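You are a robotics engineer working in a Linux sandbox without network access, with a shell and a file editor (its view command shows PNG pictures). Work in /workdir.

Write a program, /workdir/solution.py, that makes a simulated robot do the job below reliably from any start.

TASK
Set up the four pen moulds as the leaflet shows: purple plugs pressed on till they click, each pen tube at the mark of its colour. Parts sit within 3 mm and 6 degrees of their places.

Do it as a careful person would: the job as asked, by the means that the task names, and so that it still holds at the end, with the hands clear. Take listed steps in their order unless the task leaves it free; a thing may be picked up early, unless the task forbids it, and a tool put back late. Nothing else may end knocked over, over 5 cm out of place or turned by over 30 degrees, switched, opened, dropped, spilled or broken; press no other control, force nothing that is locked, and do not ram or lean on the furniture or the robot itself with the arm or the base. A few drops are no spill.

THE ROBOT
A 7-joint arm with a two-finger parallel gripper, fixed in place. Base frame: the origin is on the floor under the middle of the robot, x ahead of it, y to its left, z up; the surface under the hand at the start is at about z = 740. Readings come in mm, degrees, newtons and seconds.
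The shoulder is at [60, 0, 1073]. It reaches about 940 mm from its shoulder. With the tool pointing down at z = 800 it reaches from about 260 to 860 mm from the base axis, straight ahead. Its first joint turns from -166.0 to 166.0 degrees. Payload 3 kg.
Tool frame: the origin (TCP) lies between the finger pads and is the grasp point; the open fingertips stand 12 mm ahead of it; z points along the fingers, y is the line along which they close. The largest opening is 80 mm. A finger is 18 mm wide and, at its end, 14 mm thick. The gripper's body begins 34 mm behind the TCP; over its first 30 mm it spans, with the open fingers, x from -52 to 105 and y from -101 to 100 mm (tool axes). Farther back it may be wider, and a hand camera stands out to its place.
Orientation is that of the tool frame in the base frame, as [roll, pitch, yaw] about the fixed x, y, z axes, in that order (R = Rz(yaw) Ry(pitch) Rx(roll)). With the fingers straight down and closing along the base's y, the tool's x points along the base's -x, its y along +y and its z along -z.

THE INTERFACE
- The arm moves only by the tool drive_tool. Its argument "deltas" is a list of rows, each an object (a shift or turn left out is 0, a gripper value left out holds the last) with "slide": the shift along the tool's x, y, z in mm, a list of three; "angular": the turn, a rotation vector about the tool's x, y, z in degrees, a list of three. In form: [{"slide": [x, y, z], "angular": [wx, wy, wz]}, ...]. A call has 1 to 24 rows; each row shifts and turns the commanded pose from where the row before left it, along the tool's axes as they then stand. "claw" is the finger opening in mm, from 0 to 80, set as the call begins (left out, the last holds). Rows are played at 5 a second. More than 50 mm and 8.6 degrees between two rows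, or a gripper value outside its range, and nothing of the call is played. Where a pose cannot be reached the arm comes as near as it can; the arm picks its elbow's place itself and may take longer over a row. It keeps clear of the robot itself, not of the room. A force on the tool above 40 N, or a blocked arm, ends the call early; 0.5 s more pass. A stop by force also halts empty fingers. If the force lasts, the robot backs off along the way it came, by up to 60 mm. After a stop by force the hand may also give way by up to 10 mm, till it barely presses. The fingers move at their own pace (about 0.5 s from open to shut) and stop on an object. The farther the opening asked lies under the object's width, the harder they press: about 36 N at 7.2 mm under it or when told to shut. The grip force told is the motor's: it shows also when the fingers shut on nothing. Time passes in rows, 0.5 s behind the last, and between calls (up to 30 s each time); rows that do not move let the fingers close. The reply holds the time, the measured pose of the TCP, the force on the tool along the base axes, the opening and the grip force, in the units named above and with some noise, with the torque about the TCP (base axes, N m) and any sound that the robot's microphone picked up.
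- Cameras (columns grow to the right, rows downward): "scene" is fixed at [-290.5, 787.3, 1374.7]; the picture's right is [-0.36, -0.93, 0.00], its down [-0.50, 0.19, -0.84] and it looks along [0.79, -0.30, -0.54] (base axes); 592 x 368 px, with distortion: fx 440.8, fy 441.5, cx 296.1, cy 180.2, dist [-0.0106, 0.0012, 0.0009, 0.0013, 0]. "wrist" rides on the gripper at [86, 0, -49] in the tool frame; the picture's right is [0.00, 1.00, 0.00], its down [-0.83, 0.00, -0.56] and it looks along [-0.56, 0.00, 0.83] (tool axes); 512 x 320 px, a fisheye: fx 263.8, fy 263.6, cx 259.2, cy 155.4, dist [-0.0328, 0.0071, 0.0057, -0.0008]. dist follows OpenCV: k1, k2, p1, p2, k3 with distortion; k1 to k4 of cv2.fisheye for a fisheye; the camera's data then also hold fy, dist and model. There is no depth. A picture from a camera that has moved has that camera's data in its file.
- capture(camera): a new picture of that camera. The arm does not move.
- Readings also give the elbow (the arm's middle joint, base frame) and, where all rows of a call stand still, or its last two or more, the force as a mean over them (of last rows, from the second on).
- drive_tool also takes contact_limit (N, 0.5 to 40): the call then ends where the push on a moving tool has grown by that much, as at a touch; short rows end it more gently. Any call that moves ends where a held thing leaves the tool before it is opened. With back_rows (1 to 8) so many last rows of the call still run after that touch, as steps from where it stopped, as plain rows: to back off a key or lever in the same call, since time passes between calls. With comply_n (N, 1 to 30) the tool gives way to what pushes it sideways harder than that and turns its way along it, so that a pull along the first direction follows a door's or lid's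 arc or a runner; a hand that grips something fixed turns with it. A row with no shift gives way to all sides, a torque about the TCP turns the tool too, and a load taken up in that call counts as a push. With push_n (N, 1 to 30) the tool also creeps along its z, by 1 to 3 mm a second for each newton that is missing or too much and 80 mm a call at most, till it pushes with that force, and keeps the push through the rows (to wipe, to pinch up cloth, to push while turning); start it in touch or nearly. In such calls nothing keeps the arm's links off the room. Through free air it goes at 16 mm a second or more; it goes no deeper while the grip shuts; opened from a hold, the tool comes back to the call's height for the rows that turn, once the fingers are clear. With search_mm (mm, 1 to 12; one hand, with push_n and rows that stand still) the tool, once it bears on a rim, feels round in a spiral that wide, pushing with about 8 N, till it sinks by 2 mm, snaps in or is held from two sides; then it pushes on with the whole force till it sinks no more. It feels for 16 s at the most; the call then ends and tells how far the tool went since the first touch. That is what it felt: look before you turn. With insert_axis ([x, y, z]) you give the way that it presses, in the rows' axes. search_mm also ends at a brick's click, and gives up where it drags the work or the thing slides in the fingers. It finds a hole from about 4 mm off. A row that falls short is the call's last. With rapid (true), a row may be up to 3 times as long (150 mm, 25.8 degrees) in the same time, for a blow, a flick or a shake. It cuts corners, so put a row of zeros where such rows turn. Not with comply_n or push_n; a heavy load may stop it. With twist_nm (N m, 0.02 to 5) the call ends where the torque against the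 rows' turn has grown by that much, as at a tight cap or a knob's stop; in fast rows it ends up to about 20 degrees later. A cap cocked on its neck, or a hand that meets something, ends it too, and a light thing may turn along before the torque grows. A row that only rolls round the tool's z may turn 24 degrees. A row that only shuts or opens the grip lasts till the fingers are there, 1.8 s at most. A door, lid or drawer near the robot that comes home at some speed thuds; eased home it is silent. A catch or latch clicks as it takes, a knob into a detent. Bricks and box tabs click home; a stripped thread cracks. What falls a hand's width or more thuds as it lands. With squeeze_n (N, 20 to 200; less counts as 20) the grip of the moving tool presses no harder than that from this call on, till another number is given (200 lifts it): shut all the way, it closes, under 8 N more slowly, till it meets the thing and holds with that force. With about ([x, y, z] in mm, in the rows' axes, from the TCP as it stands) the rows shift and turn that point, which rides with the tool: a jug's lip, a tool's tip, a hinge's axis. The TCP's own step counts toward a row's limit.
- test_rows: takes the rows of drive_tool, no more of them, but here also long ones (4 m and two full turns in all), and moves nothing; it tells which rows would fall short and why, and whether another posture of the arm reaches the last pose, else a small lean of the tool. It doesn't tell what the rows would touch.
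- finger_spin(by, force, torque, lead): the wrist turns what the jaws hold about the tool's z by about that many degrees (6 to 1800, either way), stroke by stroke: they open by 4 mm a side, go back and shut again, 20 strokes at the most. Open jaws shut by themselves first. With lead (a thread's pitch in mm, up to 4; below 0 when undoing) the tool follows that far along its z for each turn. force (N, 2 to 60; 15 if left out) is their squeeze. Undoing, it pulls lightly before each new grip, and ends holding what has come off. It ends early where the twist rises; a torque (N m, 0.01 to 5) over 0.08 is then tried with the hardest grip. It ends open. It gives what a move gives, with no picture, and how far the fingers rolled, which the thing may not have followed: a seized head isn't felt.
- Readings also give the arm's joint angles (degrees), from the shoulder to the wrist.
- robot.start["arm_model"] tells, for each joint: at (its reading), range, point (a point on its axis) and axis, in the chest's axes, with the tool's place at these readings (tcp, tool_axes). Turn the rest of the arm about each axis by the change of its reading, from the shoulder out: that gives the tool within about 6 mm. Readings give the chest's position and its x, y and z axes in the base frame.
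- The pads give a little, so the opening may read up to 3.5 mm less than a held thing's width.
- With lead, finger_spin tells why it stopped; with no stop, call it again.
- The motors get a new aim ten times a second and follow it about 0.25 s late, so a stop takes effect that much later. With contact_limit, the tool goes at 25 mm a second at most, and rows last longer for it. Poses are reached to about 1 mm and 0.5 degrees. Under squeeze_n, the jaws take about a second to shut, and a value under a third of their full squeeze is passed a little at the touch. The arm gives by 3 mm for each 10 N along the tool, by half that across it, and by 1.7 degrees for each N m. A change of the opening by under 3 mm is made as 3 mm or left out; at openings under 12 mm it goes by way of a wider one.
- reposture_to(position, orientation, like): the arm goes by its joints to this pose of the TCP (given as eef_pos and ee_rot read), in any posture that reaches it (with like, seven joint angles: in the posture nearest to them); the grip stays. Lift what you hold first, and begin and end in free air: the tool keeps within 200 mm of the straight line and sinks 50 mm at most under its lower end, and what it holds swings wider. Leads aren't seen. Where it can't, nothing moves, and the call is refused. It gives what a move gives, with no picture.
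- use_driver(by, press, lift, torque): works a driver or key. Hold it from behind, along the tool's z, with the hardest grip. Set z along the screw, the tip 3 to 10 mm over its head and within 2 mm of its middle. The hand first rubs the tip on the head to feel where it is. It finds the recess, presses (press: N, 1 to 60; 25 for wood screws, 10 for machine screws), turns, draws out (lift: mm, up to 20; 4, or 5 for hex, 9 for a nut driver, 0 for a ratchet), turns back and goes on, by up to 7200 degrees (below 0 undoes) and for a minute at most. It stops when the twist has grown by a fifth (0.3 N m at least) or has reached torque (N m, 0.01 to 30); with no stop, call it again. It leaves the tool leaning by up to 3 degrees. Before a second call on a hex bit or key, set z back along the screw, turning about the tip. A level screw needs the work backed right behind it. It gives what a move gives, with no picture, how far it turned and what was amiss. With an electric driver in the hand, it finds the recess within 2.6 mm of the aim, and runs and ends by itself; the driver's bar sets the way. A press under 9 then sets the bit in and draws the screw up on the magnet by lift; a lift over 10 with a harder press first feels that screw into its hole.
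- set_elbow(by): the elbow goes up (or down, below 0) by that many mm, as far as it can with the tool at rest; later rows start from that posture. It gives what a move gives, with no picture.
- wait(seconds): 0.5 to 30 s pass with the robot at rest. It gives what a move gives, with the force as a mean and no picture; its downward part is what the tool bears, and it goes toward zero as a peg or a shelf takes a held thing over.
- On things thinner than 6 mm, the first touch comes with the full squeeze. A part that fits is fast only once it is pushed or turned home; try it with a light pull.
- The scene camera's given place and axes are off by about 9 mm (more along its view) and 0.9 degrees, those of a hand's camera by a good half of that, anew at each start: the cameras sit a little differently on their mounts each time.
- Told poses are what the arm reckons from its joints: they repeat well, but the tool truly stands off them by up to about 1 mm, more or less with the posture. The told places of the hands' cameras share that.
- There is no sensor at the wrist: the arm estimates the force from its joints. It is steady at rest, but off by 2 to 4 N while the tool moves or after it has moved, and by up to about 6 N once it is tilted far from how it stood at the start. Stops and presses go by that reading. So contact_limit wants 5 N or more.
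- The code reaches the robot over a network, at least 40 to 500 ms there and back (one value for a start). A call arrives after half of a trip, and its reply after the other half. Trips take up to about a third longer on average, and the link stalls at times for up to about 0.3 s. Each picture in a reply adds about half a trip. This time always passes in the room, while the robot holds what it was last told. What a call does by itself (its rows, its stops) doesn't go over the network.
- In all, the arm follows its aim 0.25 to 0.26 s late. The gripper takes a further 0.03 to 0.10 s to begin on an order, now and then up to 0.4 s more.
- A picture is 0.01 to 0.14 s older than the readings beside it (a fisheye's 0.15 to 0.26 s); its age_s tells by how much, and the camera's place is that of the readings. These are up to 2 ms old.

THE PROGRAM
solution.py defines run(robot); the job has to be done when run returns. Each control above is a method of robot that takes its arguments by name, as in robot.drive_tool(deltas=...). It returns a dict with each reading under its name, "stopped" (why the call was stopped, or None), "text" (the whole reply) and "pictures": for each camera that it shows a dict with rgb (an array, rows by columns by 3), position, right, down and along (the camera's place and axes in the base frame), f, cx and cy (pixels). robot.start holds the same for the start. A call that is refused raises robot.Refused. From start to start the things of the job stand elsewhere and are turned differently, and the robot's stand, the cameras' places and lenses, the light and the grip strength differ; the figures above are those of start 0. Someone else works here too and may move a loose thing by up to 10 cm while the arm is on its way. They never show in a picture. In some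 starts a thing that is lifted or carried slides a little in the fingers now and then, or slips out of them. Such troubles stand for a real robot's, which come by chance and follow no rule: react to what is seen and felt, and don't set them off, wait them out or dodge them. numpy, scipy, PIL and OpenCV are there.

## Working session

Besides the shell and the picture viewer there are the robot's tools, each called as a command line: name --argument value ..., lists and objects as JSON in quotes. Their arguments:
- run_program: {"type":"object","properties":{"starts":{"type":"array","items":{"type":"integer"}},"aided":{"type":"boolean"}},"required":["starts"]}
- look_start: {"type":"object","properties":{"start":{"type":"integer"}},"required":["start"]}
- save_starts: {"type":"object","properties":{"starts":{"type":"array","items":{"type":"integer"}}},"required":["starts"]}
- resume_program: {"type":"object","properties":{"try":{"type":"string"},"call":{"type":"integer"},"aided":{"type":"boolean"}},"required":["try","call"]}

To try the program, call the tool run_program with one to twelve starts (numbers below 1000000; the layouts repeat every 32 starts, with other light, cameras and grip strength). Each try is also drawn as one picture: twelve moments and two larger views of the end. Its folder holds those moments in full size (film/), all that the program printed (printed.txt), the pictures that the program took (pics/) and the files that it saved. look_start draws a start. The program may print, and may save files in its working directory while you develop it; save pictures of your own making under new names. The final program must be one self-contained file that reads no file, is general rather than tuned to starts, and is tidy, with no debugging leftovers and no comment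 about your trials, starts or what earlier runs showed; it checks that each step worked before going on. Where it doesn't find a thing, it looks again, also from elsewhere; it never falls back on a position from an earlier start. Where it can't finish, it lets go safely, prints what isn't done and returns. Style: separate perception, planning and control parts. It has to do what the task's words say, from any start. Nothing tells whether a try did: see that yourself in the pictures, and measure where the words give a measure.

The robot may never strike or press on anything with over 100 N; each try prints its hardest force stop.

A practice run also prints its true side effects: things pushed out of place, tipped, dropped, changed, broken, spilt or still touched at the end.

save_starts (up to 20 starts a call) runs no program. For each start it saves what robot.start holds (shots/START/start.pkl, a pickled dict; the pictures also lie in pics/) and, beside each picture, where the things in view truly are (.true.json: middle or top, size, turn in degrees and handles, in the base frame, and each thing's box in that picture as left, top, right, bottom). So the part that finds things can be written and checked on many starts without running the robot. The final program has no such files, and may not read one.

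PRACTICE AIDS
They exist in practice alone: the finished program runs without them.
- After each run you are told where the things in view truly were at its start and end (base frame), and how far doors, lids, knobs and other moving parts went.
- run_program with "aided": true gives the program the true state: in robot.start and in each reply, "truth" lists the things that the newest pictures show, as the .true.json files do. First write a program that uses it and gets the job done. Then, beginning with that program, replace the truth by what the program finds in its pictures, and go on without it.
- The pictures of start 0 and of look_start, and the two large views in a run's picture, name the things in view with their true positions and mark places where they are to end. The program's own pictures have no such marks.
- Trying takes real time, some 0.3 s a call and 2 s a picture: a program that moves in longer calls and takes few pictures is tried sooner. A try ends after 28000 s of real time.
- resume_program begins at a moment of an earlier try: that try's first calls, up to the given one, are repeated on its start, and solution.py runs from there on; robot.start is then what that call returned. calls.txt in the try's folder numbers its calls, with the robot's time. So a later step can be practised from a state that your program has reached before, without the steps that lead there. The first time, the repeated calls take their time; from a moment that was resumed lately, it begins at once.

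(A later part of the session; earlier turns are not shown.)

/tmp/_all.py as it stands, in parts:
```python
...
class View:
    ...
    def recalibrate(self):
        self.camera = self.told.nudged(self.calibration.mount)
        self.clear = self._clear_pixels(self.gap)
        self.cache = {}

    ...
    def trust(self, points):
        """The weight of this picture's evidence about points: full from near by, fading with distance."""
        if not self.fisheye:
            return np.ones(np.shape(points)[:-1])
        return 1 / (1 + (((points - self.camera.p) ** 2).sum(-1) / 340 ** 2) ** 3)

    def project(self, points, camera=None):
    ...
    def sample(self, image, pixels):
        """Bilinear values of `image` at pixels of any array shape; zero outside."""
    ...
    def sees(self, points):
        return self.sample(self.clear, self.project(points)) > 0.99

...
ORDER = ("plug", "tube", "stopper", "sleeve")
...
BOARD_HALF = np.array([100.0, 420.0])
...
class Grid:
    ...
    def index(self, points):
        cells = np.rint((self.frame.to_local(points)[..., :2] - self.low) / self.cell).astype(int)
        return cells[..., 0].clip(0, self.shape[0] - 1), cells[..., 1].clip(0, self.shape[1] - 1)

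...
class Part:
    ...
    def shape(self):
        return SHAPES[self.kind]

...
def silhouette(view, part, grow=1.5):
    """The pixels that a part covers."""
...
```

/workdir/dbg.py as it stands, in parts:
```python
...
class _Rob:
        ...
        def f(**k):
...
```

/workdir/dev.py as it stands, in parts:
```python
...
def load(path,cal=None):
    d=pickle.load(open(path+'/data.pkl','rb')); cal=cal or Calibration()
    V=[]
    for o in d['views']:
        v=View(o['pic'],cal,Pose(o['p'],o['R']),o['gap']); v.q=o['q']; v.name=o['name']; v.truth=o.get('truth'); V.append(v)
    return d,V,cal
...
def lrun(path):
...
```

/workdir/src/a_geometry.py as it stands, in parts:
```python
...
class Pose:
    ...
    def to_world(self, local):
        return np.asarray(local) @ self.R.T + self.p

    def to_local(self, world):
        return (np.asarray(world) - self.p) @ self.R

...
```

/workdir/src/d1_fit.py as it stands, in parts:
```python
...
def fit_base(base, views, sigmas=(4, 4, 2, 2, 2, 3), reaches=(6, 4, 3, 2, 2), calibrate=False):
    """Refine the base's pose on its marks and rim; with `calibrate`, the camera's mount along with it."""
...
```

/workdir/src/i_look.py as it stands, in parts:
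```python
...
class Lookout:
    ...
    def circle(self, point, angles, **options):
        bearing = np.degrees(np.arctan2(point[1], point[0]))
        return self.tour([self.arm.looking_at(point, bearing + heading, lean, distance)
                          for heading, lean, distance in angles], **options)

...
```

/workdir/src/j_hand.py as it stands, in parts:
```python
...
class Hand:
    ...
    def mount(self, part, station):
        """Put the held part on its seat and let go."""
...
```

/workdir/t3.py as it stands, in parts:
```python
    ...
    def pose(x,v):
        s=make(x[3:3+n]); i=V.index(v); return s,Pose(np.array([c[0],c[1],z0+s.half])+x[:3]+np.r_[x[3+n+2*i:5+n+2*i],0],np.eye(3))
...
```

run_program --starts '[19,30,0,3,6,7]' --aided true

```text
start 19: the program ran to its end; ended at 1062 s after 633 calls; force stops 0; side effects: none; picture: runs/016_start19/film.png
truly, at the start (base frame, mm): pen mould base middle [520.0, 297.0, 767.0], turned -27.0 degrees; pen tube middle [327.0, 678.0, 782.0], turned -45.0 degrees; top stopper middle [852.0, 44.0, 747.0], turned -131.0 degrees; clear sleeve middle [889.0, 32.0, 755.0], turned 37.0 degrees; pen tube middle [249.0, 561.0, 782.0], turned -104.0 degrees; top stopper middle [617.0, 144.0, 747.0], turned 138.0 degrees; clear sleeve middle [758.0, 119.0, 792.0], turned -158.0 degrees; pen tube middle [343.0, 632.0, 782.0], turned 99.0 degrees; top stopper middle [694.0, 428.0, 752.0], turned 70.0 degrees; clear sleeve middle [840.0, 223.0, 792.0], turned -139.0 degrees; pen tube middle [316.0, 516.0, 782.0], turned -65.0 degrees; top stopper middle [789.0, 277.0, 764.0], turned 170.0 degrees; clear sleeve middle [831.0, 128.0, 792.0], turned -161.0 degrees; foot plug middle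 [306.0, 427.0, 752.0], turned -90.0 degrees; foot plug middle [397.0, 432.0, 769.0], turned -149.0 degrees; foot plug middle [405.0, 565.0, 769.0], turned 102.0 degrees
truly, at the end (base frame, mm): pen mould base middle [520.0, 297.0, 767.0], turned -27.0 degrees; pen tube middle [441.0, 346.0, 824.0], turned -87.0 degrees; top stopper middle [607.0, 262.0, 856.0], turned -166.0 degrees; clear sleeve middle [607.0, 262.0, 825.0], turned 73.0 degrees; pen tube middle [497.0, 318.0, 824.0], turned -147.0 degrees; top stopper middle [552.0, 290.0, 856.0], turned -74.0 degrees; clear sleeve middle [442.0, 346.0, 825.0], turned 160.0 degrees; pen tube middle [552.0, 290.0, 824.0], turned 43.0 degrees; top stopper middle [442.0, 346.0, 856.0], turned 28.0 degrees; clear sleeve middle [552.0, 290.0, 825.0], turned 178.0 degrees; pen tube middle [607.0, 262.0, 824.0], turned -105.0 degrees; top stopper middle [497.0, 318.0, 856.0], turned 68.0 degrees; clear sleeve middle [497.0, 318.0, 825.0], turned 156.0 degrees; foot plug middle [607.0, 262.0, 791.0], turned 54.0 degrees; foot plug middle [441.0, 346.0, 791.0], turned 140.0 degrees; foot plug middle [496.0, 318.0, 791.0], turned 30.0 degrees
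All four moulds are set up.
real 524s cpu 58s sim 1062s calls 633 pics 147

start 30: the program ran to its end; ended at 1172 s after 587 calls; force stops 0; side effects: none; picture: runs/016_start30/film.png
truly, at the start (base frame, mm): pen mould base middle [470.0, 314.0, 765.0], turned 24.0 degrees; pen tube middle [342.0, 612.0, 782.0], turned 64.0 degrees; top stopper middle [742.0, 50.0, 764.0], turned 93.0 degrees; clear sleeve middle [759.0, 162.0, 792.0], turned -114.0 degrees; pen tube middle [286.0, 571.0, 782.0], turned -2.0 degrees; top stopper middle [670.0, 304.0, 764.0], turned -141.0 degrees; clear sleeve middle [617.0, 235.0, 792.0], turned 151.0 degrees; pen tube middle [380.0, 621.0, 782.0], turned -45.0 degrees; top stopper middle [656.0, 363.0, 764.0], turned 93.0 degrees; clear sleeve middle [804.0, 33.0, 792.0], turned -7.0 degrees; pen tube middle [255.0, 489.0, 748.0], turned -44.0 degrees; top stopper middle [677.0, 38.0, 747.0], turned 134.0 degrees; clear sleeve middle [873.0, 83.0, 792.0], turned -10.0 degrees; foot plug middle [381.0, 530.0, 769.0], turned 45.0 degrees; foot plug middle [354.0, 438.0, 769.0], turned -6.0 degrees; foot plug middle [427.0, 575.0, 769.0], turned 45.0 degrees
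truly, at the end (base frame, mm): pen mould base middle [470.0, 314.0, 765.0], turned 24.0 degrees; pen tube middle [379.0, 281.0, 815.0], turned 41.0 degrees; top stopper middle [491.0, 328.0, 856.0], turned -164.0 degrees; clear sleeve middle [436.0, 305.0, 821.0], turned -136.0 degrees; pen tube middle [435.0, 305.0, 820.0], turned -29.0 degrees; top stopper middle [378.0, 279.0, 847.0], turned 152.0 degrees; clear sleeve middle [379.0, 280.0, 816.0], turned 130.0 degrees; pen tube middle [492.0, 330.0, 824.0], turned -66.0 degrees; top stopper middle [434.0, 304.0, 851.0], turned 72.0 degrees; clear sleeve middle [492.0, 330.0, 825.0], turned -29.0 degrees; pen tube middle [548.0, 355.0, 829.0], turned -36.0 degrees; top stopper middle [546.0, 353.0, 860.0], turned -104.0 degrees; clear sleeve middle [548.0, 355.0, 830.0], turned 148.0 degrees; foot plug middle [437.0, 307.0, 787.0], turned -36.0 degrees; foot plug middle [380.0, 282.0, 782.0], turned -28.0 degrees; foot plug middle [494.0, 332.0, 791.0], turned -35.0 degrees
Setback: the part has slipped out of the fingers.
Setback: the part has slipped out of the fingers.
All four moulds are set up.
real 547s cpu 54s sim 1171s calls 587 pics 144

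start 0: the program ran to its end; ended at 878 s after 557 calls; force stops 0; side effects: none; picture: runs/016_start0/film.png
truly, at the start (base frame, mm): pen mould base middle [430.0, 533.0, 766.0], turned -153.0 degrees; pen tube middle [244.0, 826.0, 782.0], turned -105.0 degrees; top stopper middle [837.0, 335.0, 747.0], turned -41.0 degrees; clear sleeve middle [576.0, 411.0, 792.0], turned 139.0 degrees; pen tube middle [240.0, 764.0, 782.0], turned -28.0 degrees; top stopper middle [685.0, 215.0, 764.0], turned -111.0 degrees; clear sleeve middle [602.0, 281.0, 792.0], turned -143.0 degrees; pen tube middle [315.0, 765.0, 782.0], turned -45.0 degrees; top stopper middle [651.0, 555.0, 752.0], turned -103.0 degrees; clear sleeve middle [571.0, 331.0, 792.0], turned -50.0 degrees; pen tube middle [245.0, 677.0, 782.0], turned -33.0 degrees; top stopper middle [707.0, 260.0, 764.0], turned -119.0 degrees; clear sleeve middle [744.0, 214.0, 792.0], turned -43.0 degrees; foot plug middle [285.0, 606.0, 769.0], turned -20.0 degrees; foot plug middle [361.0, 627.0, 769.0], turned 45.0 degrees; foot plug middle [362.0, 718.0, 769.0], turned 45.0 degrees
truly, at the end (base frame, mm): pen mould base middle [429.0, 532.0, 766.0], turned -153.0 degrees; pen tube middle [515.0, 566.0, 824.0], turned -123.0 degrees; top stopper middle [349.0, 483.0, 853.0], turned -97.0 degrees; clear sleeve middle [404.0, 510.0, 824.0], turned 121.0 degrees; pen tube middle [460.0, 538.0, 823.0], turned -47.0 degrees; top stopper middle [515.0, 566.0, 856.0], turned 141.0 degrees; clear sleeve middle [460.0, 538.0, 824.0], turned -160.0 degrees; pen tube middle [404.0, 511.0, 823.0], turned -48.0 degrees; top stopper middle [404.0, 511.0, 854.0], turned 119.0 degrees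; clear sleeve middle [515.0, 566.0, 825.0], turned -83.0 degrees; pen tube middle [349.0, 483.0, 822.0], turned -51.0 degrees; top stopper middle [460.0, 538.0, 855.0], turned 118.0 degrees; clear sleeve middle [349.0, 483.0, 823.0], turned -61.0 degrees; foot plug middle [516.0, 566.0, 791.0], turned -83.0 degrees; foot plug middle [460.0, 538.0, 790.0], turned 2.0 degrees; foot plug middle [349.0, 483.0, 789.0], turned 86.0 degrees
All four moulds are set up.
real 448s cpu 50s sim 878s calls 557 pics 135

start 3: the program ran to its end; ended at 1145 s after 775 calls; force stops 0; side effects: none; picture: runs/016_start3/film.png
truly, at the start (base frame, mm): pen mould base middle [516.0, 293.0, 766.0], turned 129.0 degrees; pen tube middle [368.0, 684.0, 782.0], turned -52.0 degrees; top stopper middle [810.0, 131.0, 764.0], turned -18.0 degrees; clear sleeve middle [937.0, 16.0, 754.0], turned -135.0 degrees; pen tube middle [261.0, 577.0, 782.0], turned -71.0 degrees; top stopper middle [850.0, 45.0, 764.0], turned 68.0 degrees; clear sleeve middle [852.0, 158.0, 792.0], turned -113.0 degrees; pen tube middle [445.0, 607.0, 782.0], turned 3.0 degrees; top stopper middle [732.0, 277.0, 764.0], turned -124.0 degrees; clear sleeve middle [778.0, 25.0, 792.0], turned -47.0 degrees; pen tube middle [361.0, 488.0, 782.0], turned -138.0 degrees; top stopper middle [881.0, 124.0, 764.0], turned 169.0 degrees; clear sleeve middle [739.0, 97.0, 792.0], turned -65.0 degrees; foot plug middle [412.0, 516.0, 769.0], turned 44.0 degrees; foot plug middle [427.0, 457.0, 769.0], turned -76.0 degrees; foot plug middle [458.0, 560.0, 769.0], turned 44.0 degrees
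truly, at the end (base frame, mm): pen mould base middle [516.0, 293.0, 766.0], turned 129.0 degrees; pen tube middle [565.0, 213.0, 821.0], turned -115.0 degrees; pen tube middle [527.0, 261.0, 822.0], turned -118.0 degrees; pen tube middle [487.0, 309.0, 822.0], turned -47.0 degrees; clear sleeve middle [778.0, 25.0, 792.0], turned -47.0 degrees; pen tube middle [617.0, 95.0, 770.0], turned 178.0 degrees; clear sleeve middle [740.0, 97.0, 792.0], turned -64.0 degrees; foot plug middle [450.0, 359.0, 790.0], turned -5.0 degrees; foot plug middle [489.0, 311.0, 789.0], turned -133.0 degrees; foot plug middle [528.0, 263.0, 789.0], turned -38.0 degrees; foot plug middle [568.0, 214.0, 789.0], turned -26.0 degrees; black work board middle [592.0, 346.0, 752.0], turned -46.0 degrees; oak board middle [573.0, 911.0, 773.0], turned -42.0 degrees; oak board middle [570.0, 899.0, 751.0], turned -45.0 degrees
Setback: the plug is not where it was.
Setback: the blue tube is not where it was.
Setback: no tube could be taken.
Setback: no tube could be taken.
Setback: no tube could be taken.
Setback: no tube could be taken.
Setback: no tube could be taken.
Setback: no tube could be taken.
Setback: no tube could be taken.
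Setback: no tube could be taken.
Not done: blue mould: tube; red mould: stopper; yellow mould: stopper; green mould: stopper; blue mould: stopper; red mould: sleeve; yellow mould: sleeve; green mould: sleeve; blue mould: sleeve
real 582s cpu 144s sim 1145s calls 775 pics 225

start 6: the program ran to its end; ended at 1439 s after 925 calls; force stops 0; side effects: none; picture: runs/016_start6/film.png
truly, at the start (base frame, mm): pen mould base middle [471.0, 509.0, 766.0], turned -150.0 degrees; pen tube middle [191.0, 775.0, 782.0], turned 103.0 degrees; top stopper middle [790.0, 311.0, 747.0], turned 136.0 degrees; clear sleeve middle [547.0, 361.0, 792.0], turned -70.0 degrees; pen tube middle [115.0, 733.0, 770.0], turned -176.0 degrees; top stopper middle [834.0, 219.0, 747.0], turned 52.0 degrees; clear sleeve middle [678.0, 221.0, 792.0], turned -19.0 degrees; pen tube middle [266.0, 706.0, 782.0], turned -46.0 degrees; top stopper middle [615.0, 419.0, 764.0], turned 145.0 degrees; clear sleeve middle [578.0, 265.0, 792.0], turned -145.0 degrees; pen tube middle [192.0, 622.0, 782.0], turned 138.0 degrees; top stopper middle [525.0, 421.0, 764.0], turned -78.0 degrees; clear sleeve middle [715.0, 310.0, 792.0], turned 165.0 degrees; foot plug middle [258.0, 652.0, 769.0], turned -136.0 degrees; foot plug middle [228.0, 537.0, 763.0], turned -56.0 degrees; foot plug middle [320.0, 681.0, 769.0], turned 45.0 degrees
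truly, at the end (base frame, mm): pen mould base middle [471.0, 508.0, 766.0], turned -149.0 degrees; pen tube middle [556.0, 550.0, 822.0], turned 89.0 degrees; top stopper middle [790.0, 311.0, 747.0], turned 136.0 degrees; clear sleeve middle [547.0, 361.0, 792.0], turned -70.0 degrees; pen tube middle [502.0, 518.0, 823.0], turned -176.0 degrees; clear sleeve middle [678.0, 222.0, 792.0], turned -19.0 degrees; pen tube middle [293.0, 417.0, 770.0], turned 149.0 degrees; top stopper middle [615.0, 420.0, 764.0], turned 145.0 degrees; clear sleeve middle [578.0, 265.0, 792.0], turned -145.0 degrees; pen tube middle [181.0, 528.0, 770.0], turned -15.0 degrees; top stopper middle [525.0, 422.0, 764.0], turned -78.0 degrees; clear sleeve middle [715.0, 311.0, 792.0], turned 165.0 degrees; foot plug middle [555.0, 549.0, 789.0], turned 179.0 degrees; foot plug middle [448.0, 486.0, 790.0], turned -84.0 degrees; foot plug middle [395.0, 454.0, 791.0], turned 46.0 degrees; foot plug middle [502.0, 518.0, 790.0], turned 1.0 degrees
Setback: the fingers have missed the plug.
Setback: the fingers have missed the plug.
Setback: the fingers have missed the plug.
Setback: the tube does not go on.
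Setback: no tube could be taken.
Setback: no tube could be taken.
Setback: no tube could be taken.
Setback: no tube could be taken.
Setback: no tube could be taken.
Setback: no tube could be taken.
Setback: no tube could be taken.
Setback: no tube could be taken.
Setback: no tube could be taken.
Not done: green mould: tube; blue mould: tube; red mould: stopper; yellow mould: stopper; green mould: stopper; blue mould: stopper; red mould: sleeve; yellow mould: sleeve; green mould: sleeve; blue mould: sleeve
real 745s cpu 169s sim 1439s calls 925 pics 239

start 7: the program ran to its end; ended at 1679 s after 937 calls; force stops 0; side effects: none; picture: runs/016_start7/film.png
truly, at the start (base frame, mm): pen mould base middle [559.0, -12.0, 766.0], turned 26.0 degrees; pen tube middle [674.0, 387.0, 782.0], turned 132.0 degrees; top stopper middle [537.0, -304.0, 764.0], turned 61.0 degrees; clear sleeve middle [619.0, -337.0, 792.0], turned 67.0 degrees; pen tube middle [531.0, 458.0, 748.0], turned 2.0 degrees; top stopper middle [554.0, -171.0, 764.0], turned -52.0 degrees; clear sleeve middle [627.0, -471.0, 755.0], turned 0.0 degrees; pen tube middle [638.0, 326.0, 782.0], turned -19.0 degrees; top stopper middle [743.0, -139.0, 752.0], turned 127.0 degrees; clear sleeve middle [747.0, -201.0, 755.0], turned 93.0 degrees; pen tube middle [594.0, 321.0, 782.0], turned -90.0 degrees; top stopper middle [517.0, -178.0, 764.0], turned -142.0 degrees; clear sleeve middle [536.0, -358.0, 792.0], turned 51.0 degrees; foot plug middle [492.0, 219.0, 763.0], turned -153.0 degrees; foot plug middle [493.0, 152.0, 764.0], turned -88.0 degrees; foot plug middle [640.0, 246.0, 769.0], turned -151.0 degrees
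truly, at the end (base frame, mm): pen mould base middle [559.0, -15.0, 766.0], turned 25.0 degrees; pen tube middle [471.0, -47.0, 822.0], turned 142.0 degrees; top stopper middle [537.0, -304.0, 764.0], turned 61.0 degrees; clear sleeve middle [619.0, -337.0, 792.0], turned 67.0 degrees; pen tube middle [526.0, -21.0, 822.0], turned 40.0 degrees; top stopper middle [554.0, -171.0, 764.0], turned -52.0 degrees; clear sleeve middle [627.0, -471.0, 755.0], turned 0.0 degrees; pen tube middle [583.0, 5.0, 823.0], turned -8.0 degrees; top stopper middle [743.0, -139.0, 752.0], turned 127.0 degrees; clear sleeve middle [747.0, -200.0, 754.0], turned 93.0 degrees; pen tube middle [453.0, 328.0, 770.0], turned -104.0 degrees; top stopper middle [517.0, -178.0, 764.0], turned -142.0 degrees; clear sleeve middle [536.0, -358.0, 792.0], turned 51.0 degrees; foot plug middle [527.0, -21.0, 789.0], turned 14.0 degrees; foot plug middle [583.0, 5.0, 790.0], turned 126.0 degrees; foot plug middle [640.0, 32.0, 791.0], turned 114.0 degrees
Setback: no plug could be taken.
Setback: the tube does not go on.
Setback: no tube could be taken.
Setback: no tube could be taken.
Setback: no tube could be taken.
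Setback: no tube could be taken.
Setback: no tube could be taken.
Setback: no tube could be taken.
Setback: no tube could be taken.
Setback: no tube could be taken.
Setback: no tube could be taken.
Not done: blue mould: tube; red mould: stopper; yellow mould: stopper; green mould: stopper; blue mould: stopper; red mould: sleeve; yellow mould: sleeve; green mould: sleeve; blue mould: sleeve
real 821s cpu 154s sim 1679s calls 937 pics 242
```

```bash
cd /workdir; cat > lg.sh <<'EOF'
#!/bin/bash
# lg.sh run from to : log lines by sim time
awk -v a=${2:-0} -v b=${3:-99999} '$1>=a && $1<=b' runs/$1/log.txt | grep -v "posture\|settle" | cut -c1-${4:-170}
EOF
chmod +x lg.sh; grep "TASK\|TROUBLE\|RESEAT\|REPOS\|OFF\|SLID\|STOCK" runs/016_start3/log.txt | cut -c1-170 | head -32
```

```text
   71 c58 STOCK v10 pl0.60 pl0.54 pl0.50 pl0.49 tu0.60 tu0.77 tu0.51 tu0.44 st0.81 st0.73 st0.51 st0.41 sl0.90 sl0.69 sl0.59 sl0.55
   71 c58 TASK plug tilt 0 at [ 42. 141.] r708 -> 0 slant 0 lean 0/4 cost 0.0+0.0+0.1 open 32
  105 c70    held v21 [-1.1  0.3  0.5] turn [-0.3  0.1  0. ] 0.94 gap 22.5 plug true [ 83.8  53.5 137.9] tilt 0/0 OFF 
  109 c73    held v22 [-0.9 -0.   0.4] turn [-0.2  0.   0. ] 0.90 gap 22.7 plug true [218.  170.1 141.7] tilt 0/4 OFF 
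  115 c76    held v23 [-0.6  0.2  0.3] turn [ 0.  -0.8  0. ] 0.84 gap 22.7 plug true [213.8 178.8  42.1] tilt 0/4 OFF 
  132 c91 TASK plug tilt 0 at [ 49. 250.] r722 -> 1 slant 0 lean 0/4 cost 0.0+0.2+0.1 open 32
  154 c104    held v27 [-1.5  0.1  1.8] turn [-0.1  0.   0. ] 0.98 gap 22.5 plug true [-0.9 -1.6  1.3] tilt 0/0 OFF 
  159 c107    held v28 [-1.  -0.2  1.6] turn [-0.   0.3  0. ] 0.98 gap 22.5 plug true [-1.9 -1.3  1.2] tilt 4/4 OFF 
  165 c110    held v29 [-0.6  0.   1.3] turn [ 0.1 -0.9  0. ] 0.81 gap 22.5 plug true [-2.1 -1.1  1.8] tilt 4/4 OFF 
  179 c122 TASK plug tilt 119 at [-46. 188.] r621 -> None slant 97 lean 25/49 cost 0.1+0.4+1.9 open 44
  193 c129 TASK plug tilt 0 at [-41. 194.] r626 -> 2 slant 0 lean 0/4 cost 0.0+0.1+0.1 open 32
  211 c137 TROUBLE the plug is not where it was
  224 c147 TASK plug tilt 0 at [ 38. 170.] r705 -> 2 slant 0 lean 0/4 cost 0.0+0.0+0.1 open 32
  248 c162    held v41 [-0.6 -0.1  1.5] turn [-0.2  0.5  0. ] 0.98 gap 22.5 plug true [-1.4 -0.3  1.8] tilt 4/4 OFF 
  271 c180 TASK blue tube tilt 0 at [-74. 263.] r602 -> None slant 0 lean 0/0 cost 0.0+0.0+0.0 open 25
  292 c192    held v46 [ 1.2  0.2 -1.4] turn [ 0.6 -4.3  0. ] 0.91 gap 15.1 tube true [-1.1 -0.6 -1. ] tilt 0/3 OFF 
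  318 c206 TASK plug tilt 119 at [-18. 242.] r654 -> None slant -82 lean 39/34 cost 0.1+0.7+1.7 open 44
  335 c213 TASK plug tilt 119 at [-19. 246.] r653 -> None slant 90 lean 29/50 cost 0.1+0.3+1.5 open 44
  352 c221 TASK plug tilt 0 at [-14. 248.] r659 -> 3 slant 0 lean 0/4 cost 0.0+0.0+0.1 open 32
  383 c240    held v58 [-0.6 -0.1 -0.2] turn [-0.1 -1.1 -0. ] 0.80 gap 22.4 plug true [-2.2 -0.8 -0.2] tilt 4/4 OFF 
  412 c265 TASK yellow tube tilt 0 at [-82. 396.] r631 -> 1 slant 0 lean 0/4 cost 0.0+0.0+-0.0 open 25
  449 c289 TASK green tube tilt 0 at [ 73. 290.] r751 -> 2 slant 0 lean 0/4 cost 0.0+0.0+-0.0 open 25
  487 c315 TASK red tube tilt 0 at [ 71. 402.] r777 -> 0 slant 0 lean 0/4 cost 0.0+0.0+-0.0 open 25
  524 c339 TASK blue tube tilt 0 at [-155. -199.] r623 -> 3 slant 0 lean 0/4 cost 0.0+0.0+-0.0 open 25
  536 c345 TASK blue tube tilt 89 at [-134. -191.] r637 -> 3 slant -52 lean 37/48 cost 0.0+0.3+0.5 open 25
  553 c353 TROUBLE the blue tube is not where it was
  632 c414 STOCK v98 st0.80 st0.65 st0.63 st0.36 sl0.84 sl0.75 sl0.61 sl0.57
  632 c414 TASK None
  708 c471 STOCK v123 st0.92 st0.62 st0.62 st0.56 sl0.73 sl0.70 sl0.68 sl0.65
  708 c471 TROUBLE no tube could be taken
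  708 c471 TASK None
  760 c504 STOCK v134 st0.80 st0.63 st0.62 st0.56 sl0.94 sl0.74 sl0.64 sl0.59
```

```bash
cd /workdir && cat t23.py; ./lg.sh 016_start3 179 232 | grep -v "held\|feel\|base"; ./lg.sh 016_start3 524 600| grep -v "held\|feel\|base"; python3 t23.py runs/016_start3 3 7 32 33 34 35 78 79 80
```

```text
from dev import *
# usage: run  view indices : overlay of the scene's parts
d,view,scene=lrun(sys.argv[1]); ims=[]
for i in map(int,sys.argv[2:]):
    v=view(i); sc=scene(i); im=show(v,sc.base.to_world(BASE_EDGES[0]),(255,0,0),s=1.25)
    for p in sc.parts:
        c=p.shape.contour(p.pose,v.camera.p,spacing=4); show(v,c[0][c[2]],(0,255,0),im,s=1.25)
    if v.grip: c=SHAPES[v.grip.kind].contour(v.tool@v.grip.held,v.camera.p,spacing=3); show(v,c[0][c[2]],(0,255,255),im,s=1.25)
    cv2.putText(im,'%d %s'%(i,v.o['name']),(5,15),0,.5,(255,255,255)); ims.append(im)
grid(ims,2)
  179 c122    height v30 plug 1 -0.2 1
  179 c122 TASK plug tilt 119 at [-46. 188.] r621 -> None slant 97 lean 25/49 cost 0.1+0.4+1.9 open 44
  193 c129    again v32 plug 0.35 [-0.6  7.6  5. ] tilt 0 err [ 15.8 -58.    0.7] tilt 0
  193 c129 TASK plug tilt 0 at [-41. 194.] r626 -> 2 slant 0 lean 0/4 cost 0.0+0.1+0.1 open 32
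  211 c137    again v34 plug 0.00 [ 0.5 -1.   1.4] tilt 6 err [ 16.3 -59.    2.2] tilt 0
  211 c137 TROUBLE the plug is not where it was
  224 c147    again v37 plug 1.11 [73.9 37.9 -0.2] tilt 0 err [-1.2  0.9  0.5] tilt 0
  224 c147 TASK plug tilt 0 at [ 38. 170.] r705 -> 2 slant 0 lean 0/4 cost 0.0+0.0+0.1 open 32
  524 c339    height v80 tube 0 -0.3 1
  524 c339 TASK blue tube tilt 0 at [-155. -199.] r623 -> 3 slant 0 lean 0/4 cost 0.0+0.0+-0.0 open 25
  536 c345    again v82 blue tube 0.34 [  9.9  20.5 -22.2] tilt 90 err [  9.6  20.5 -21.5] tilt 0
  536 c345 TASK blue tube tilt 89 at [-134. -191.] r637 -> 3 slant -52 lean 37/48 cost 0.0+0.3+0.5 open 25
  553 c353    again v84 blue tube 0.00 [ 1.3  2.3 -0. ] tilt 90 err [ 10.9  22.8 -21.5] tilt 0
  553 c353 TROUBLE the blue tube is not where it was
  567 c363    again v87 blue tube 0.27 [ -9.7 -20.4  22.3] tilt 0 err [-0.2  0.1  0.8] tilt 0Traceback (most recent call last):
  File "/workdir/t23.py", line 5, in <module>
    v=view(i); sc=scene(i); im=show(v,sc.base.to_world(BASE_EDGES[0]),(255,0,0),s=1.25)
                  ~~~~~^^^
  File "/workdir/dev.py", line 36, in scene
    s=d['views'][i]['scene']; sc=Scene.__new__(Scene); sc.board=Pose(*s['board']); sc.base=Pose(*s['base'])
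                                                                      ~^^^^^^^^^
TypeError: 'NoneType' object is not subscriptable
```

View /workdir/v/a.png

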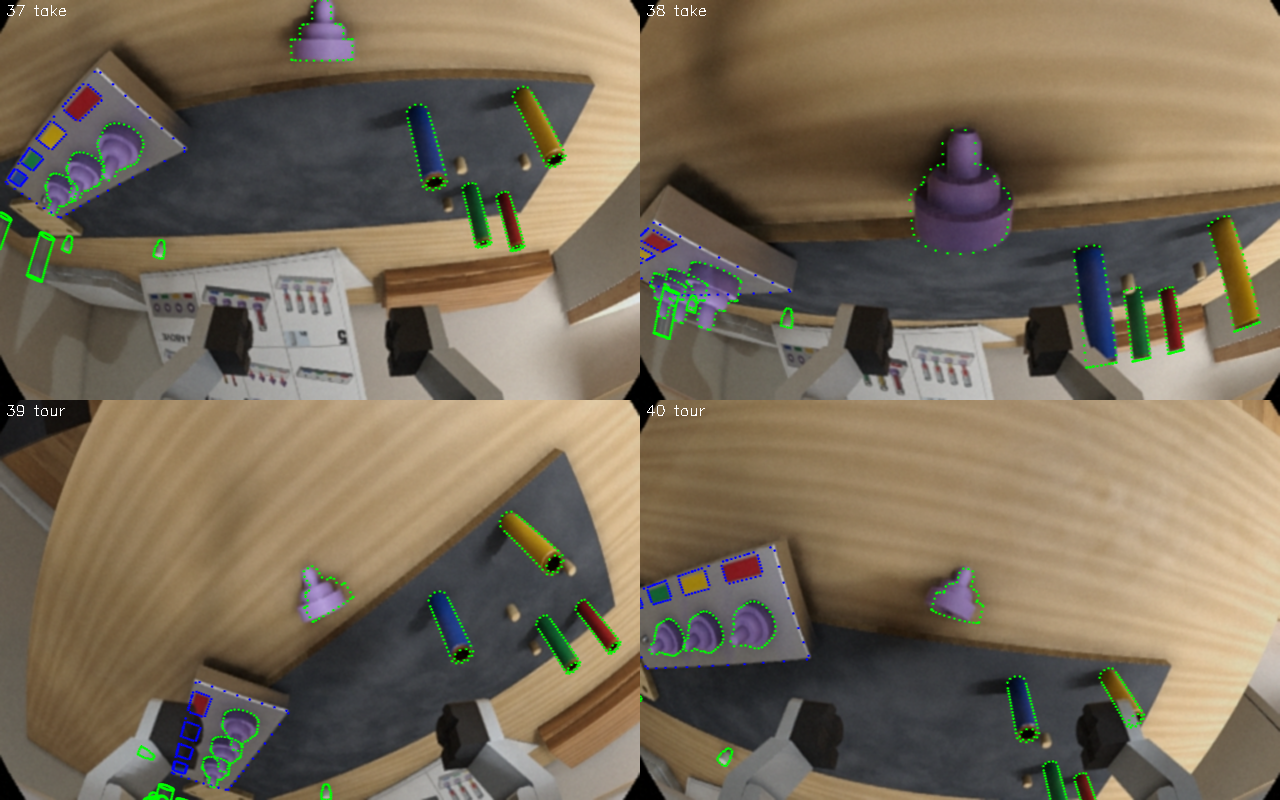

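```bash
cd /workdir && sed -i "s/sc=scene(i);/sc=scene(max(i,min(j for j,o in enumerate(d['views']) if o['scene'])));/" t23.py && python3 t23.py runs/016_start3 3 7 31 32 81 86
```

```text
(no output)
```

View /workdir/v/a.png

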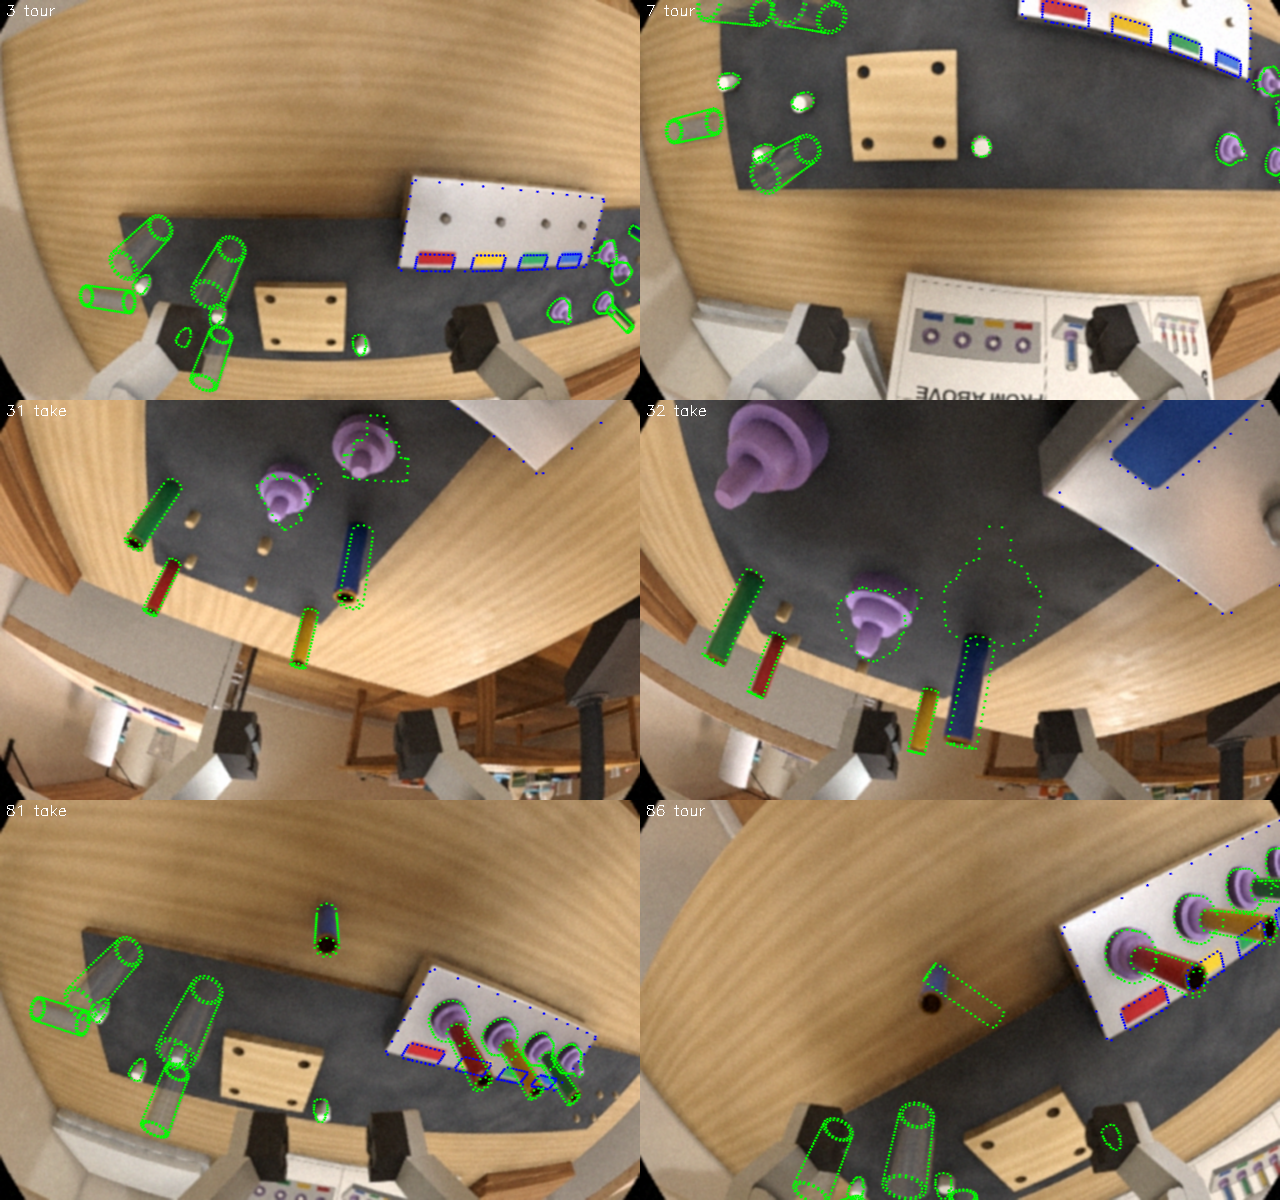

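```bash
cd /workdir && cat > t27.py <<'EOF'
from dev import *
# gather labelled pixel colours from runs: class, run, on-table flag, rgb/white
out=[]
for r in sys.argv[1:]:
    d,view,scene=lrun(r); V=d['views']; first=min(j for j,o in enumerate(V) if o['scene']); W=d['cal'][1]
    for i,o in enumerate(V):
        if i%2: continue
        sc=scene(max(i,first)); v=view(i); T=o['truth'] or []
        if o['grip']: continue
        lev=np.median(v.rgb.mean(2)[v.clear>0])
        for p in sc.parts:
            if p.kind not in('plug','tube') or v.trust(p.pose.p)<.3 or not v.sees(p.pose.p): continue
            if not any(np.linalg.norm(t['centre']-p.pose.p)<3 and abs(min(t['tilt'],180-t['tilt'])-min(p.tilt,180-p.tilt))<5 for t in T): continue
            m=silhouette(v,p,-2.5) if p.kind=='tube' else None
            pts=p.pose.to_world(p.shape.probes*(.7,.7,1)); px=v.project(pts); ok=v.sees(pts)
            for q in sc.parts:
                if q is not p and np.linalg.norm(q.pose.p-p.pose.p)<120 and (q.station is None or q.station!=p.station or ORDER.index(q.kind)>ORDER.index(p.kind)): ok&=v.sample(silhouette(v,q).astype('f4'),px)<.5
            c=v.sample(v.rgb,px)[ok]/W
            where=2 if p.station is not None else int(abs(sc.board.to_local(p.pose.p)[:2]/BOARD_HALF).max()>1)
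            out+=[(p.layer,int(r.split('start')[1]),where,lev,*x) for x in c]
    print(r,W.round(2))
np.save('/tmp/cols.npy',np.array(out))
EOF
python3 t27.py runs/016_* runs/012_start25 runs/013_start8 && python3 - <<'EOF'
import numpy as np,cv2
A=np.load('/tmp/cols.npy'); L=np.log(A[:,4:]+4); r=L[:,0]-L[:,1]; b=L[:,2]-L[:,1]
ims=[]
C=[(0,0,255),(0,200,255),(0,160,0),(255,80,0),(200,0,200)]
for w in range(3):
    im=np.full((500,500,3),255,np.uint8)
    for g in np.arange(-2,2.1,.5):
        k=int(250+g*125); c=(0,0,0) if g==0 else (220,220,220); cv2.line(im,(k,0),(k,500),c); cv2.line(im,(0,k),(500,k),c)
    for i in np.random.permutation(np.flatnonzero(A[:,2]==w))[:9000]: cv2.circle(im,(int(250+r[i]*125),int(250-b[i]*125)),1,C[int(A[i,0])],-1)
    ims.append(im)
cv2.imwrite('/workdir/v/a.png',np.hstack(ims))
for s in np.unique(A[:,1]):
    m=(A[:,1]==s)&(A[:,0]==4)&(A[:,2]==0); print(s,np.percentile(r[m],(10,50,90)).round(2),np.percentile(b[m],(10,50,90)).round(2))
EOF
```

```text
runs/016_start0 [1.08 0.99 0.93]
runs/016_start19 [1.01 1.   0.99]
runs/016_start3 [1.06 1.   0.94]
runs/016_start30 [1.01 1.02 0.97]
runs/016_start6 [1.05 1.   0.95]
runs/016_start7 [1.09 1.01 0.9 ]
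runs/012_start25 [1.05 1.01 0.95]
runs/013_start8 [1.04 1.01 0.95]
0.0 [0.11 0.17 0.28] [0.33 0.41 0.52]
3.0 [0.16 0.19 0.22] [0.33 0.37 0.39]
6.0 [0.12 0.19 0.27] [0.33 0.38 0.47]
7.0 [0.14 0.17 0.28] [0.31 0.35 0.39]
8.0 [0.11 0.17 0.26] [0.3  0.38 0.52]
19.0 [0.12 0.21 0.28] [0.31 0.41 0.53]
25.0 [0.14 0.2  0.29] [0.33 0.39 0.47]
30.0 [0.14 0.21 0.28] [0.3  0.38 0.49]
```

View /workdir/v/a.png

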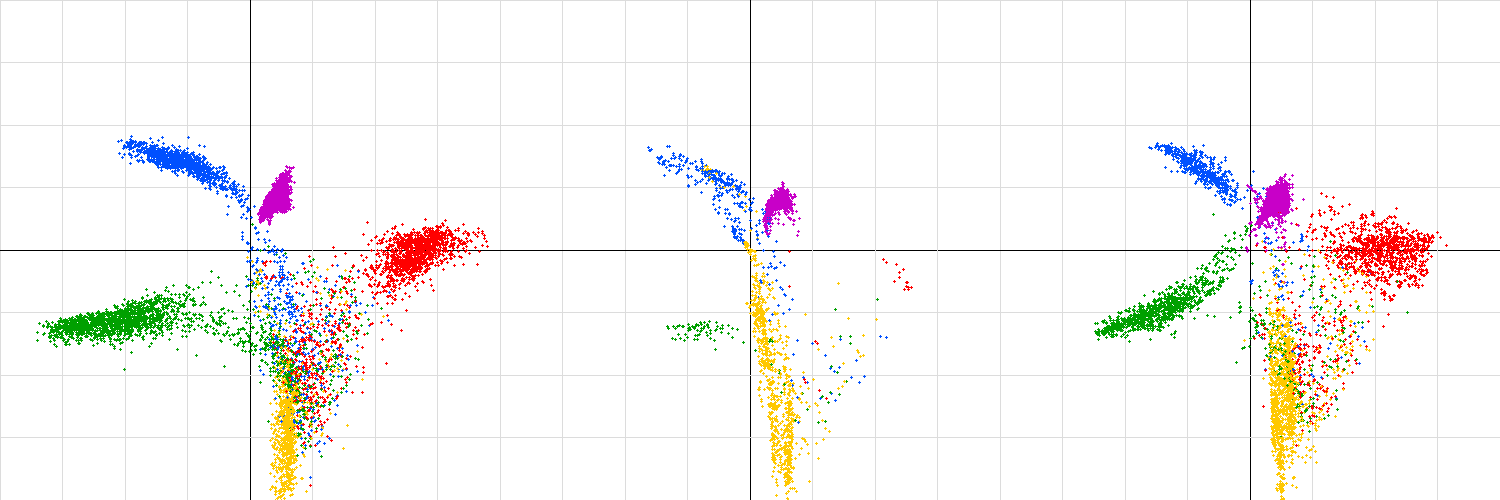

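```bash
cd /workdir && head -24 runs/016_start3/log.txt | cut -c1-150; cat > t28.py <<'EOF'
from dev import *
for r in sys.argv[1:]:
    d,view,scene=lrun(r); V=d['views']; first=min(j for j,o in enumerate(V) if o['scene']); sc=scene(first)
    print(r,d['cal'][0],sc.base.p,sc.board.p)
    for i in range(first):
        v=view(i); b,f=fit_base(sc.base,[v],(3,3,0,0,0,0),(8,5,3,2))
        if f.count>20: print(i,f.x[:2],round(f.support,2),f.count,'age',V[i]['pic'].get('age_s'),V[i]['q'].round())
EOF
python3 t28.py runs/016_start3
```

```text
   71 c58    base v18 [-0.  -1.9 -1.1 -4.4 -0.1  0.7] 0.92 1182
   71 c58 STOCK v10 pl0.60 pl0.54 pl0.50 pl0.49 tu0.60 tu0.77 tu0.51 tu0.44 st0.81 st0.73 st0.51 st0.41 sl0.90 sl0.69 sl0.59 sl0.55
   71 c58 TASK plug tilt 0 at [ 42. 141.] r708 -> 0 slant 0 lean 0/4 cost 0.0+0.0+0.1 open 32
   95 c64    again v20 plug 1.04 [ 1.5 -1.4 -0.3] tilt 0 err [99.  18.5  0.6] tilt 0
   96 c65    settle [-0.4 -0.2 -0. ] aim [0. 0. 0.]
  100 c66    feel [-0.8  0.3 -0.2] F [ 0.1 -0.6  0.9] ang 0.3
  101 c67    gap 22.5
  105 c70    held v21 [-1.1  0.3  0.5] turn [-0.3  0.1  0. ] 0.94 gap 22.5 plug true [ 83.8  53.5 137.9] tilt 0/0 OFF 
  109 c73    held v22 [-0.9 -0.   0.4] turn [-0.2  0.   0. ] 0.90 gap 22.7 plug true [218.  170.1 141.7] tilt 0/4 OFF 
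  109 c73    base v22 [-0.1  1.5  0.   0.   0.   0.1] 0.95 95
  115 c76    held v23 [-0.6  0.2  0.3] turn [ 0.  -0.8  0. ] 0.84 gap 22.7 plug true [213.8 178.8  42.1] tilt 0/4 OFF 
  115 c76    base v23 [ 0.5 -0.8  0.   0.   0.   0. ] 0.76 75
  116 c77    settle [ 0.1  0.5 -0.3] aim [0. 0. 0.]
  117 c78    feel [-0.6  0.   6.9] F [-0.5 -0.4  1.9] ang 0.4
  126 c86     heard: snap [-6.7, -2.7, 23.1]
  126 c86    push went 6.4 side [-0.1  0.2] F [-6.6 -2.7 22.2]
  132 c91    height v24 plug 0 -0.3 1
  132 c91 TASK plug tilt 0 at [ 49. 250.] r722 -> 1 slant 0 lean 0/4 cost 0.0+0.2+0.1 open 32
  143 c97    again v26 plug 1.03 [ 2.6 -0.7 -0.4] tilt 0 err [-0.7  0.3  0.5] tilt 0
  146 c99    settle [-0.2  0.3 -0.1] aim [0. 0. 0.]
  149 c100    feel [0.1 0.4 0.7] F [0.2 0.9 1.1] ang 0.4
  151 c101    gap 22.5
  154 c104    held v27 [-1.5  0.1  1.8] turn [-0.1  0.   0. ] 0.98 gap 22.5 plug true [-0.9 -1.6  1.3] tilt 0/0 OFF 
  159 c107    held v28 [-1.  -0.2  1.6] turn [-0.   0.3  0. ] 0.98 gap 22.5 plug true [-1.9 -1.3  1.2] tilt 4/4 OFF 
runs/016_start3 [-1.66 -2.91  1.72  0.03  0.17 -0.79] [514.98 293.28 772.72] [591.56 346.2  752.96]
0 [ 1.3  -5.05] 0.94 109 age 0.202 [ 56.  16.  19. 112.   3.  66.  30.]
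1 [ 0.43 -2.5 ] 0.95 152 age 0.199 [ 43.   4.  11. 127.   2.  64.  10.]
2 [0.01 0.26] 0.95 152 age 0.186 [ 31.   4.   1. 126.  -3.  64.  -9.]
3 [0.07 3.2 ] 0.91 152 age 0.184 [ 23.  16. -10. 111.  -5.  66. -28.]
4 [-0.32  5.86] 0.87 97 age 0.182 [  9.  38. -13.  77.  -3.  76. -45.]
5 [-1.63  4.35] 0.97 108 age 0.176 [ 15.  52.  -8.  52.  -0.  86. -35.]
7 [-2.23  2.39] 0.94 124 age 0.182 [ 26.  53.  -6.  49.   0.  89. -22.]
8 [-2.73 -0.5 ] 0.95 130 age 0.203 [41. 39. -2. 74.  0. 80. -5.]
9 [-3.4  -4.04] 0.89 106 age 0.2 [57. 44.  2. 65.  2. 83. 14.]
11 [ 0.1  -0.01] 0.95 145 age 0.192 [  20.   15.   10.  126.   -4.   39. -108.]
12 [ 0.24 -0.06] 0.95 152 age 0.179 [ 38.  16.   4. 124. -33.  51. -55.]
13 [-0.33  0.36] 0.89 152 age 0.199 [ 21.   6.   5. 141.  16.  28. -67.]
14 [-0.35  0.12] 0.97 152 age 0.184 [ 36.  29.  -4. 101.   3.  75.   1.]
15 [ 0.31 -0.18] 0.88 152 age 0.189 [ 37.  -4.  -4. 156.  -5.  13.   8.]
16 [ 0.1  -0.14] 0.95 151 age 0.175 [ 41.   6.  -1. 139. -17.  30.  75.]
17 [0.02 0.27] 0.96 152 age 0.182 [ 24.  16.   1. 122.  30.  53.  54.]
18 [-0.13 -0.26] 0.96 146 age 0.203 [ 40.  13.  -4. 128.   1.  39.  96.]
```

```bash
cd /workdir && cat > t29.py <<'EOF'
from dev import *
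for r in sys.argv[1:]:
    d,view,scene=lrun(r); V=d['views']; first=min(j for j,o in enumerate(V) if o['scene']); sc=scene(first)
    views=[view(i) for i in range(first)]; cal=views[0].calibration
    def res(base):
        e=[fit_base(base,[v],(3,3,0,0,0,0),(8,5,3,2))[1] for v in views]; return np.array([np.linalg.norm(f.x[:2]) for f in e if f.count>40 and f.support>.5]).max().round(1)
    a=res(sc.base); m=cal.mount.copy()
    base,fit=fit_base(sc.base,views,calibrate=True); cal.mount+=fit.x[6:]
    for v in views: v.recalibrate()
    print(r,a,res(base),m,fit.x[6:],'base',fit.x[:6],round(fit.support,2))
EOF
python3 t29.py runs/016_* runs/012_start25 runs/013_start8
```

```text
runs/016_start0 1.2 1.0 [-3.33  0.48 -2.15  0.77 -0.15  0.31] [ 0.28 -0.13  0.04 -0.03 -0.07  0.05] base [-0.04 -0.01 -0.05 -0.08  0.   -0.07] 0.89
runs/016_start19 2.0 1.4 [ 2.7  -3.23  1.46 -0.75 -0.11  0.17] [-0.6  -0.27 -0.15 -0.08  0.15 -0.02] base [ 0.02 -0.08  0.17  0.15  0.05  0.09] 0.91
runs/016_start3 5.9 1.0 [-1.66 -2.91  1.72  0.03  0.17 -0.79] [ 0.78 -0.36  0.04 -0.1  -0.19  0.76] base [-0.14  0.06 -0.06 -0.37 -0.04 -0.78] 0.92
runs/016_start30 3.6 2.0 [ 0.93 -0.43 -2.24 -0.44 -0.09  0.46] [-0.61 -0.19 -0.18 -0.06  0.15  0.02] base [-0.07 -0.06  0.26  0.28 -0.02  0.04] 0.89
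runs/016_start6 3.0 2.6 [-1.3   2.63 -5.12 -0.07 -0.13  0.59] [-0.04 -0.19 -0.14 -0.05  0.01  0.06] base [ 0.01 -0.    0.07  0.02  0.   -0.07] 0.83
runs/016_start7 2.6 1.3 [-8.32  4.83 -0.27 -0.76  0.42 -0.1 ] [ 0.11 -0.14  0.13 -0.04 -0.01 -0.12] base [-0.03  0.05  0.09  0.09 -0.    0.13] 0.9
runs/012_start25 0.8 0.9 [-6.15 -1.6   5.35  0.24 -0.26  0.09] [ 0.14 -0.11 -0.06 -0.03 -0.03  0.02] base [-0.02 -0.02  0.08  0.15  0.01 -0.02] 0.94
runs/013_start8 2.7 1.4 [  0.24   0.21 -12.4   -0.37   0.57  -0.51] [ 0.52 -0.15  0.08 -0.03 -0.13  0.16] base [-0.03 -0.02  0.04  0.17 -0.02 -0.18] 0.93
```

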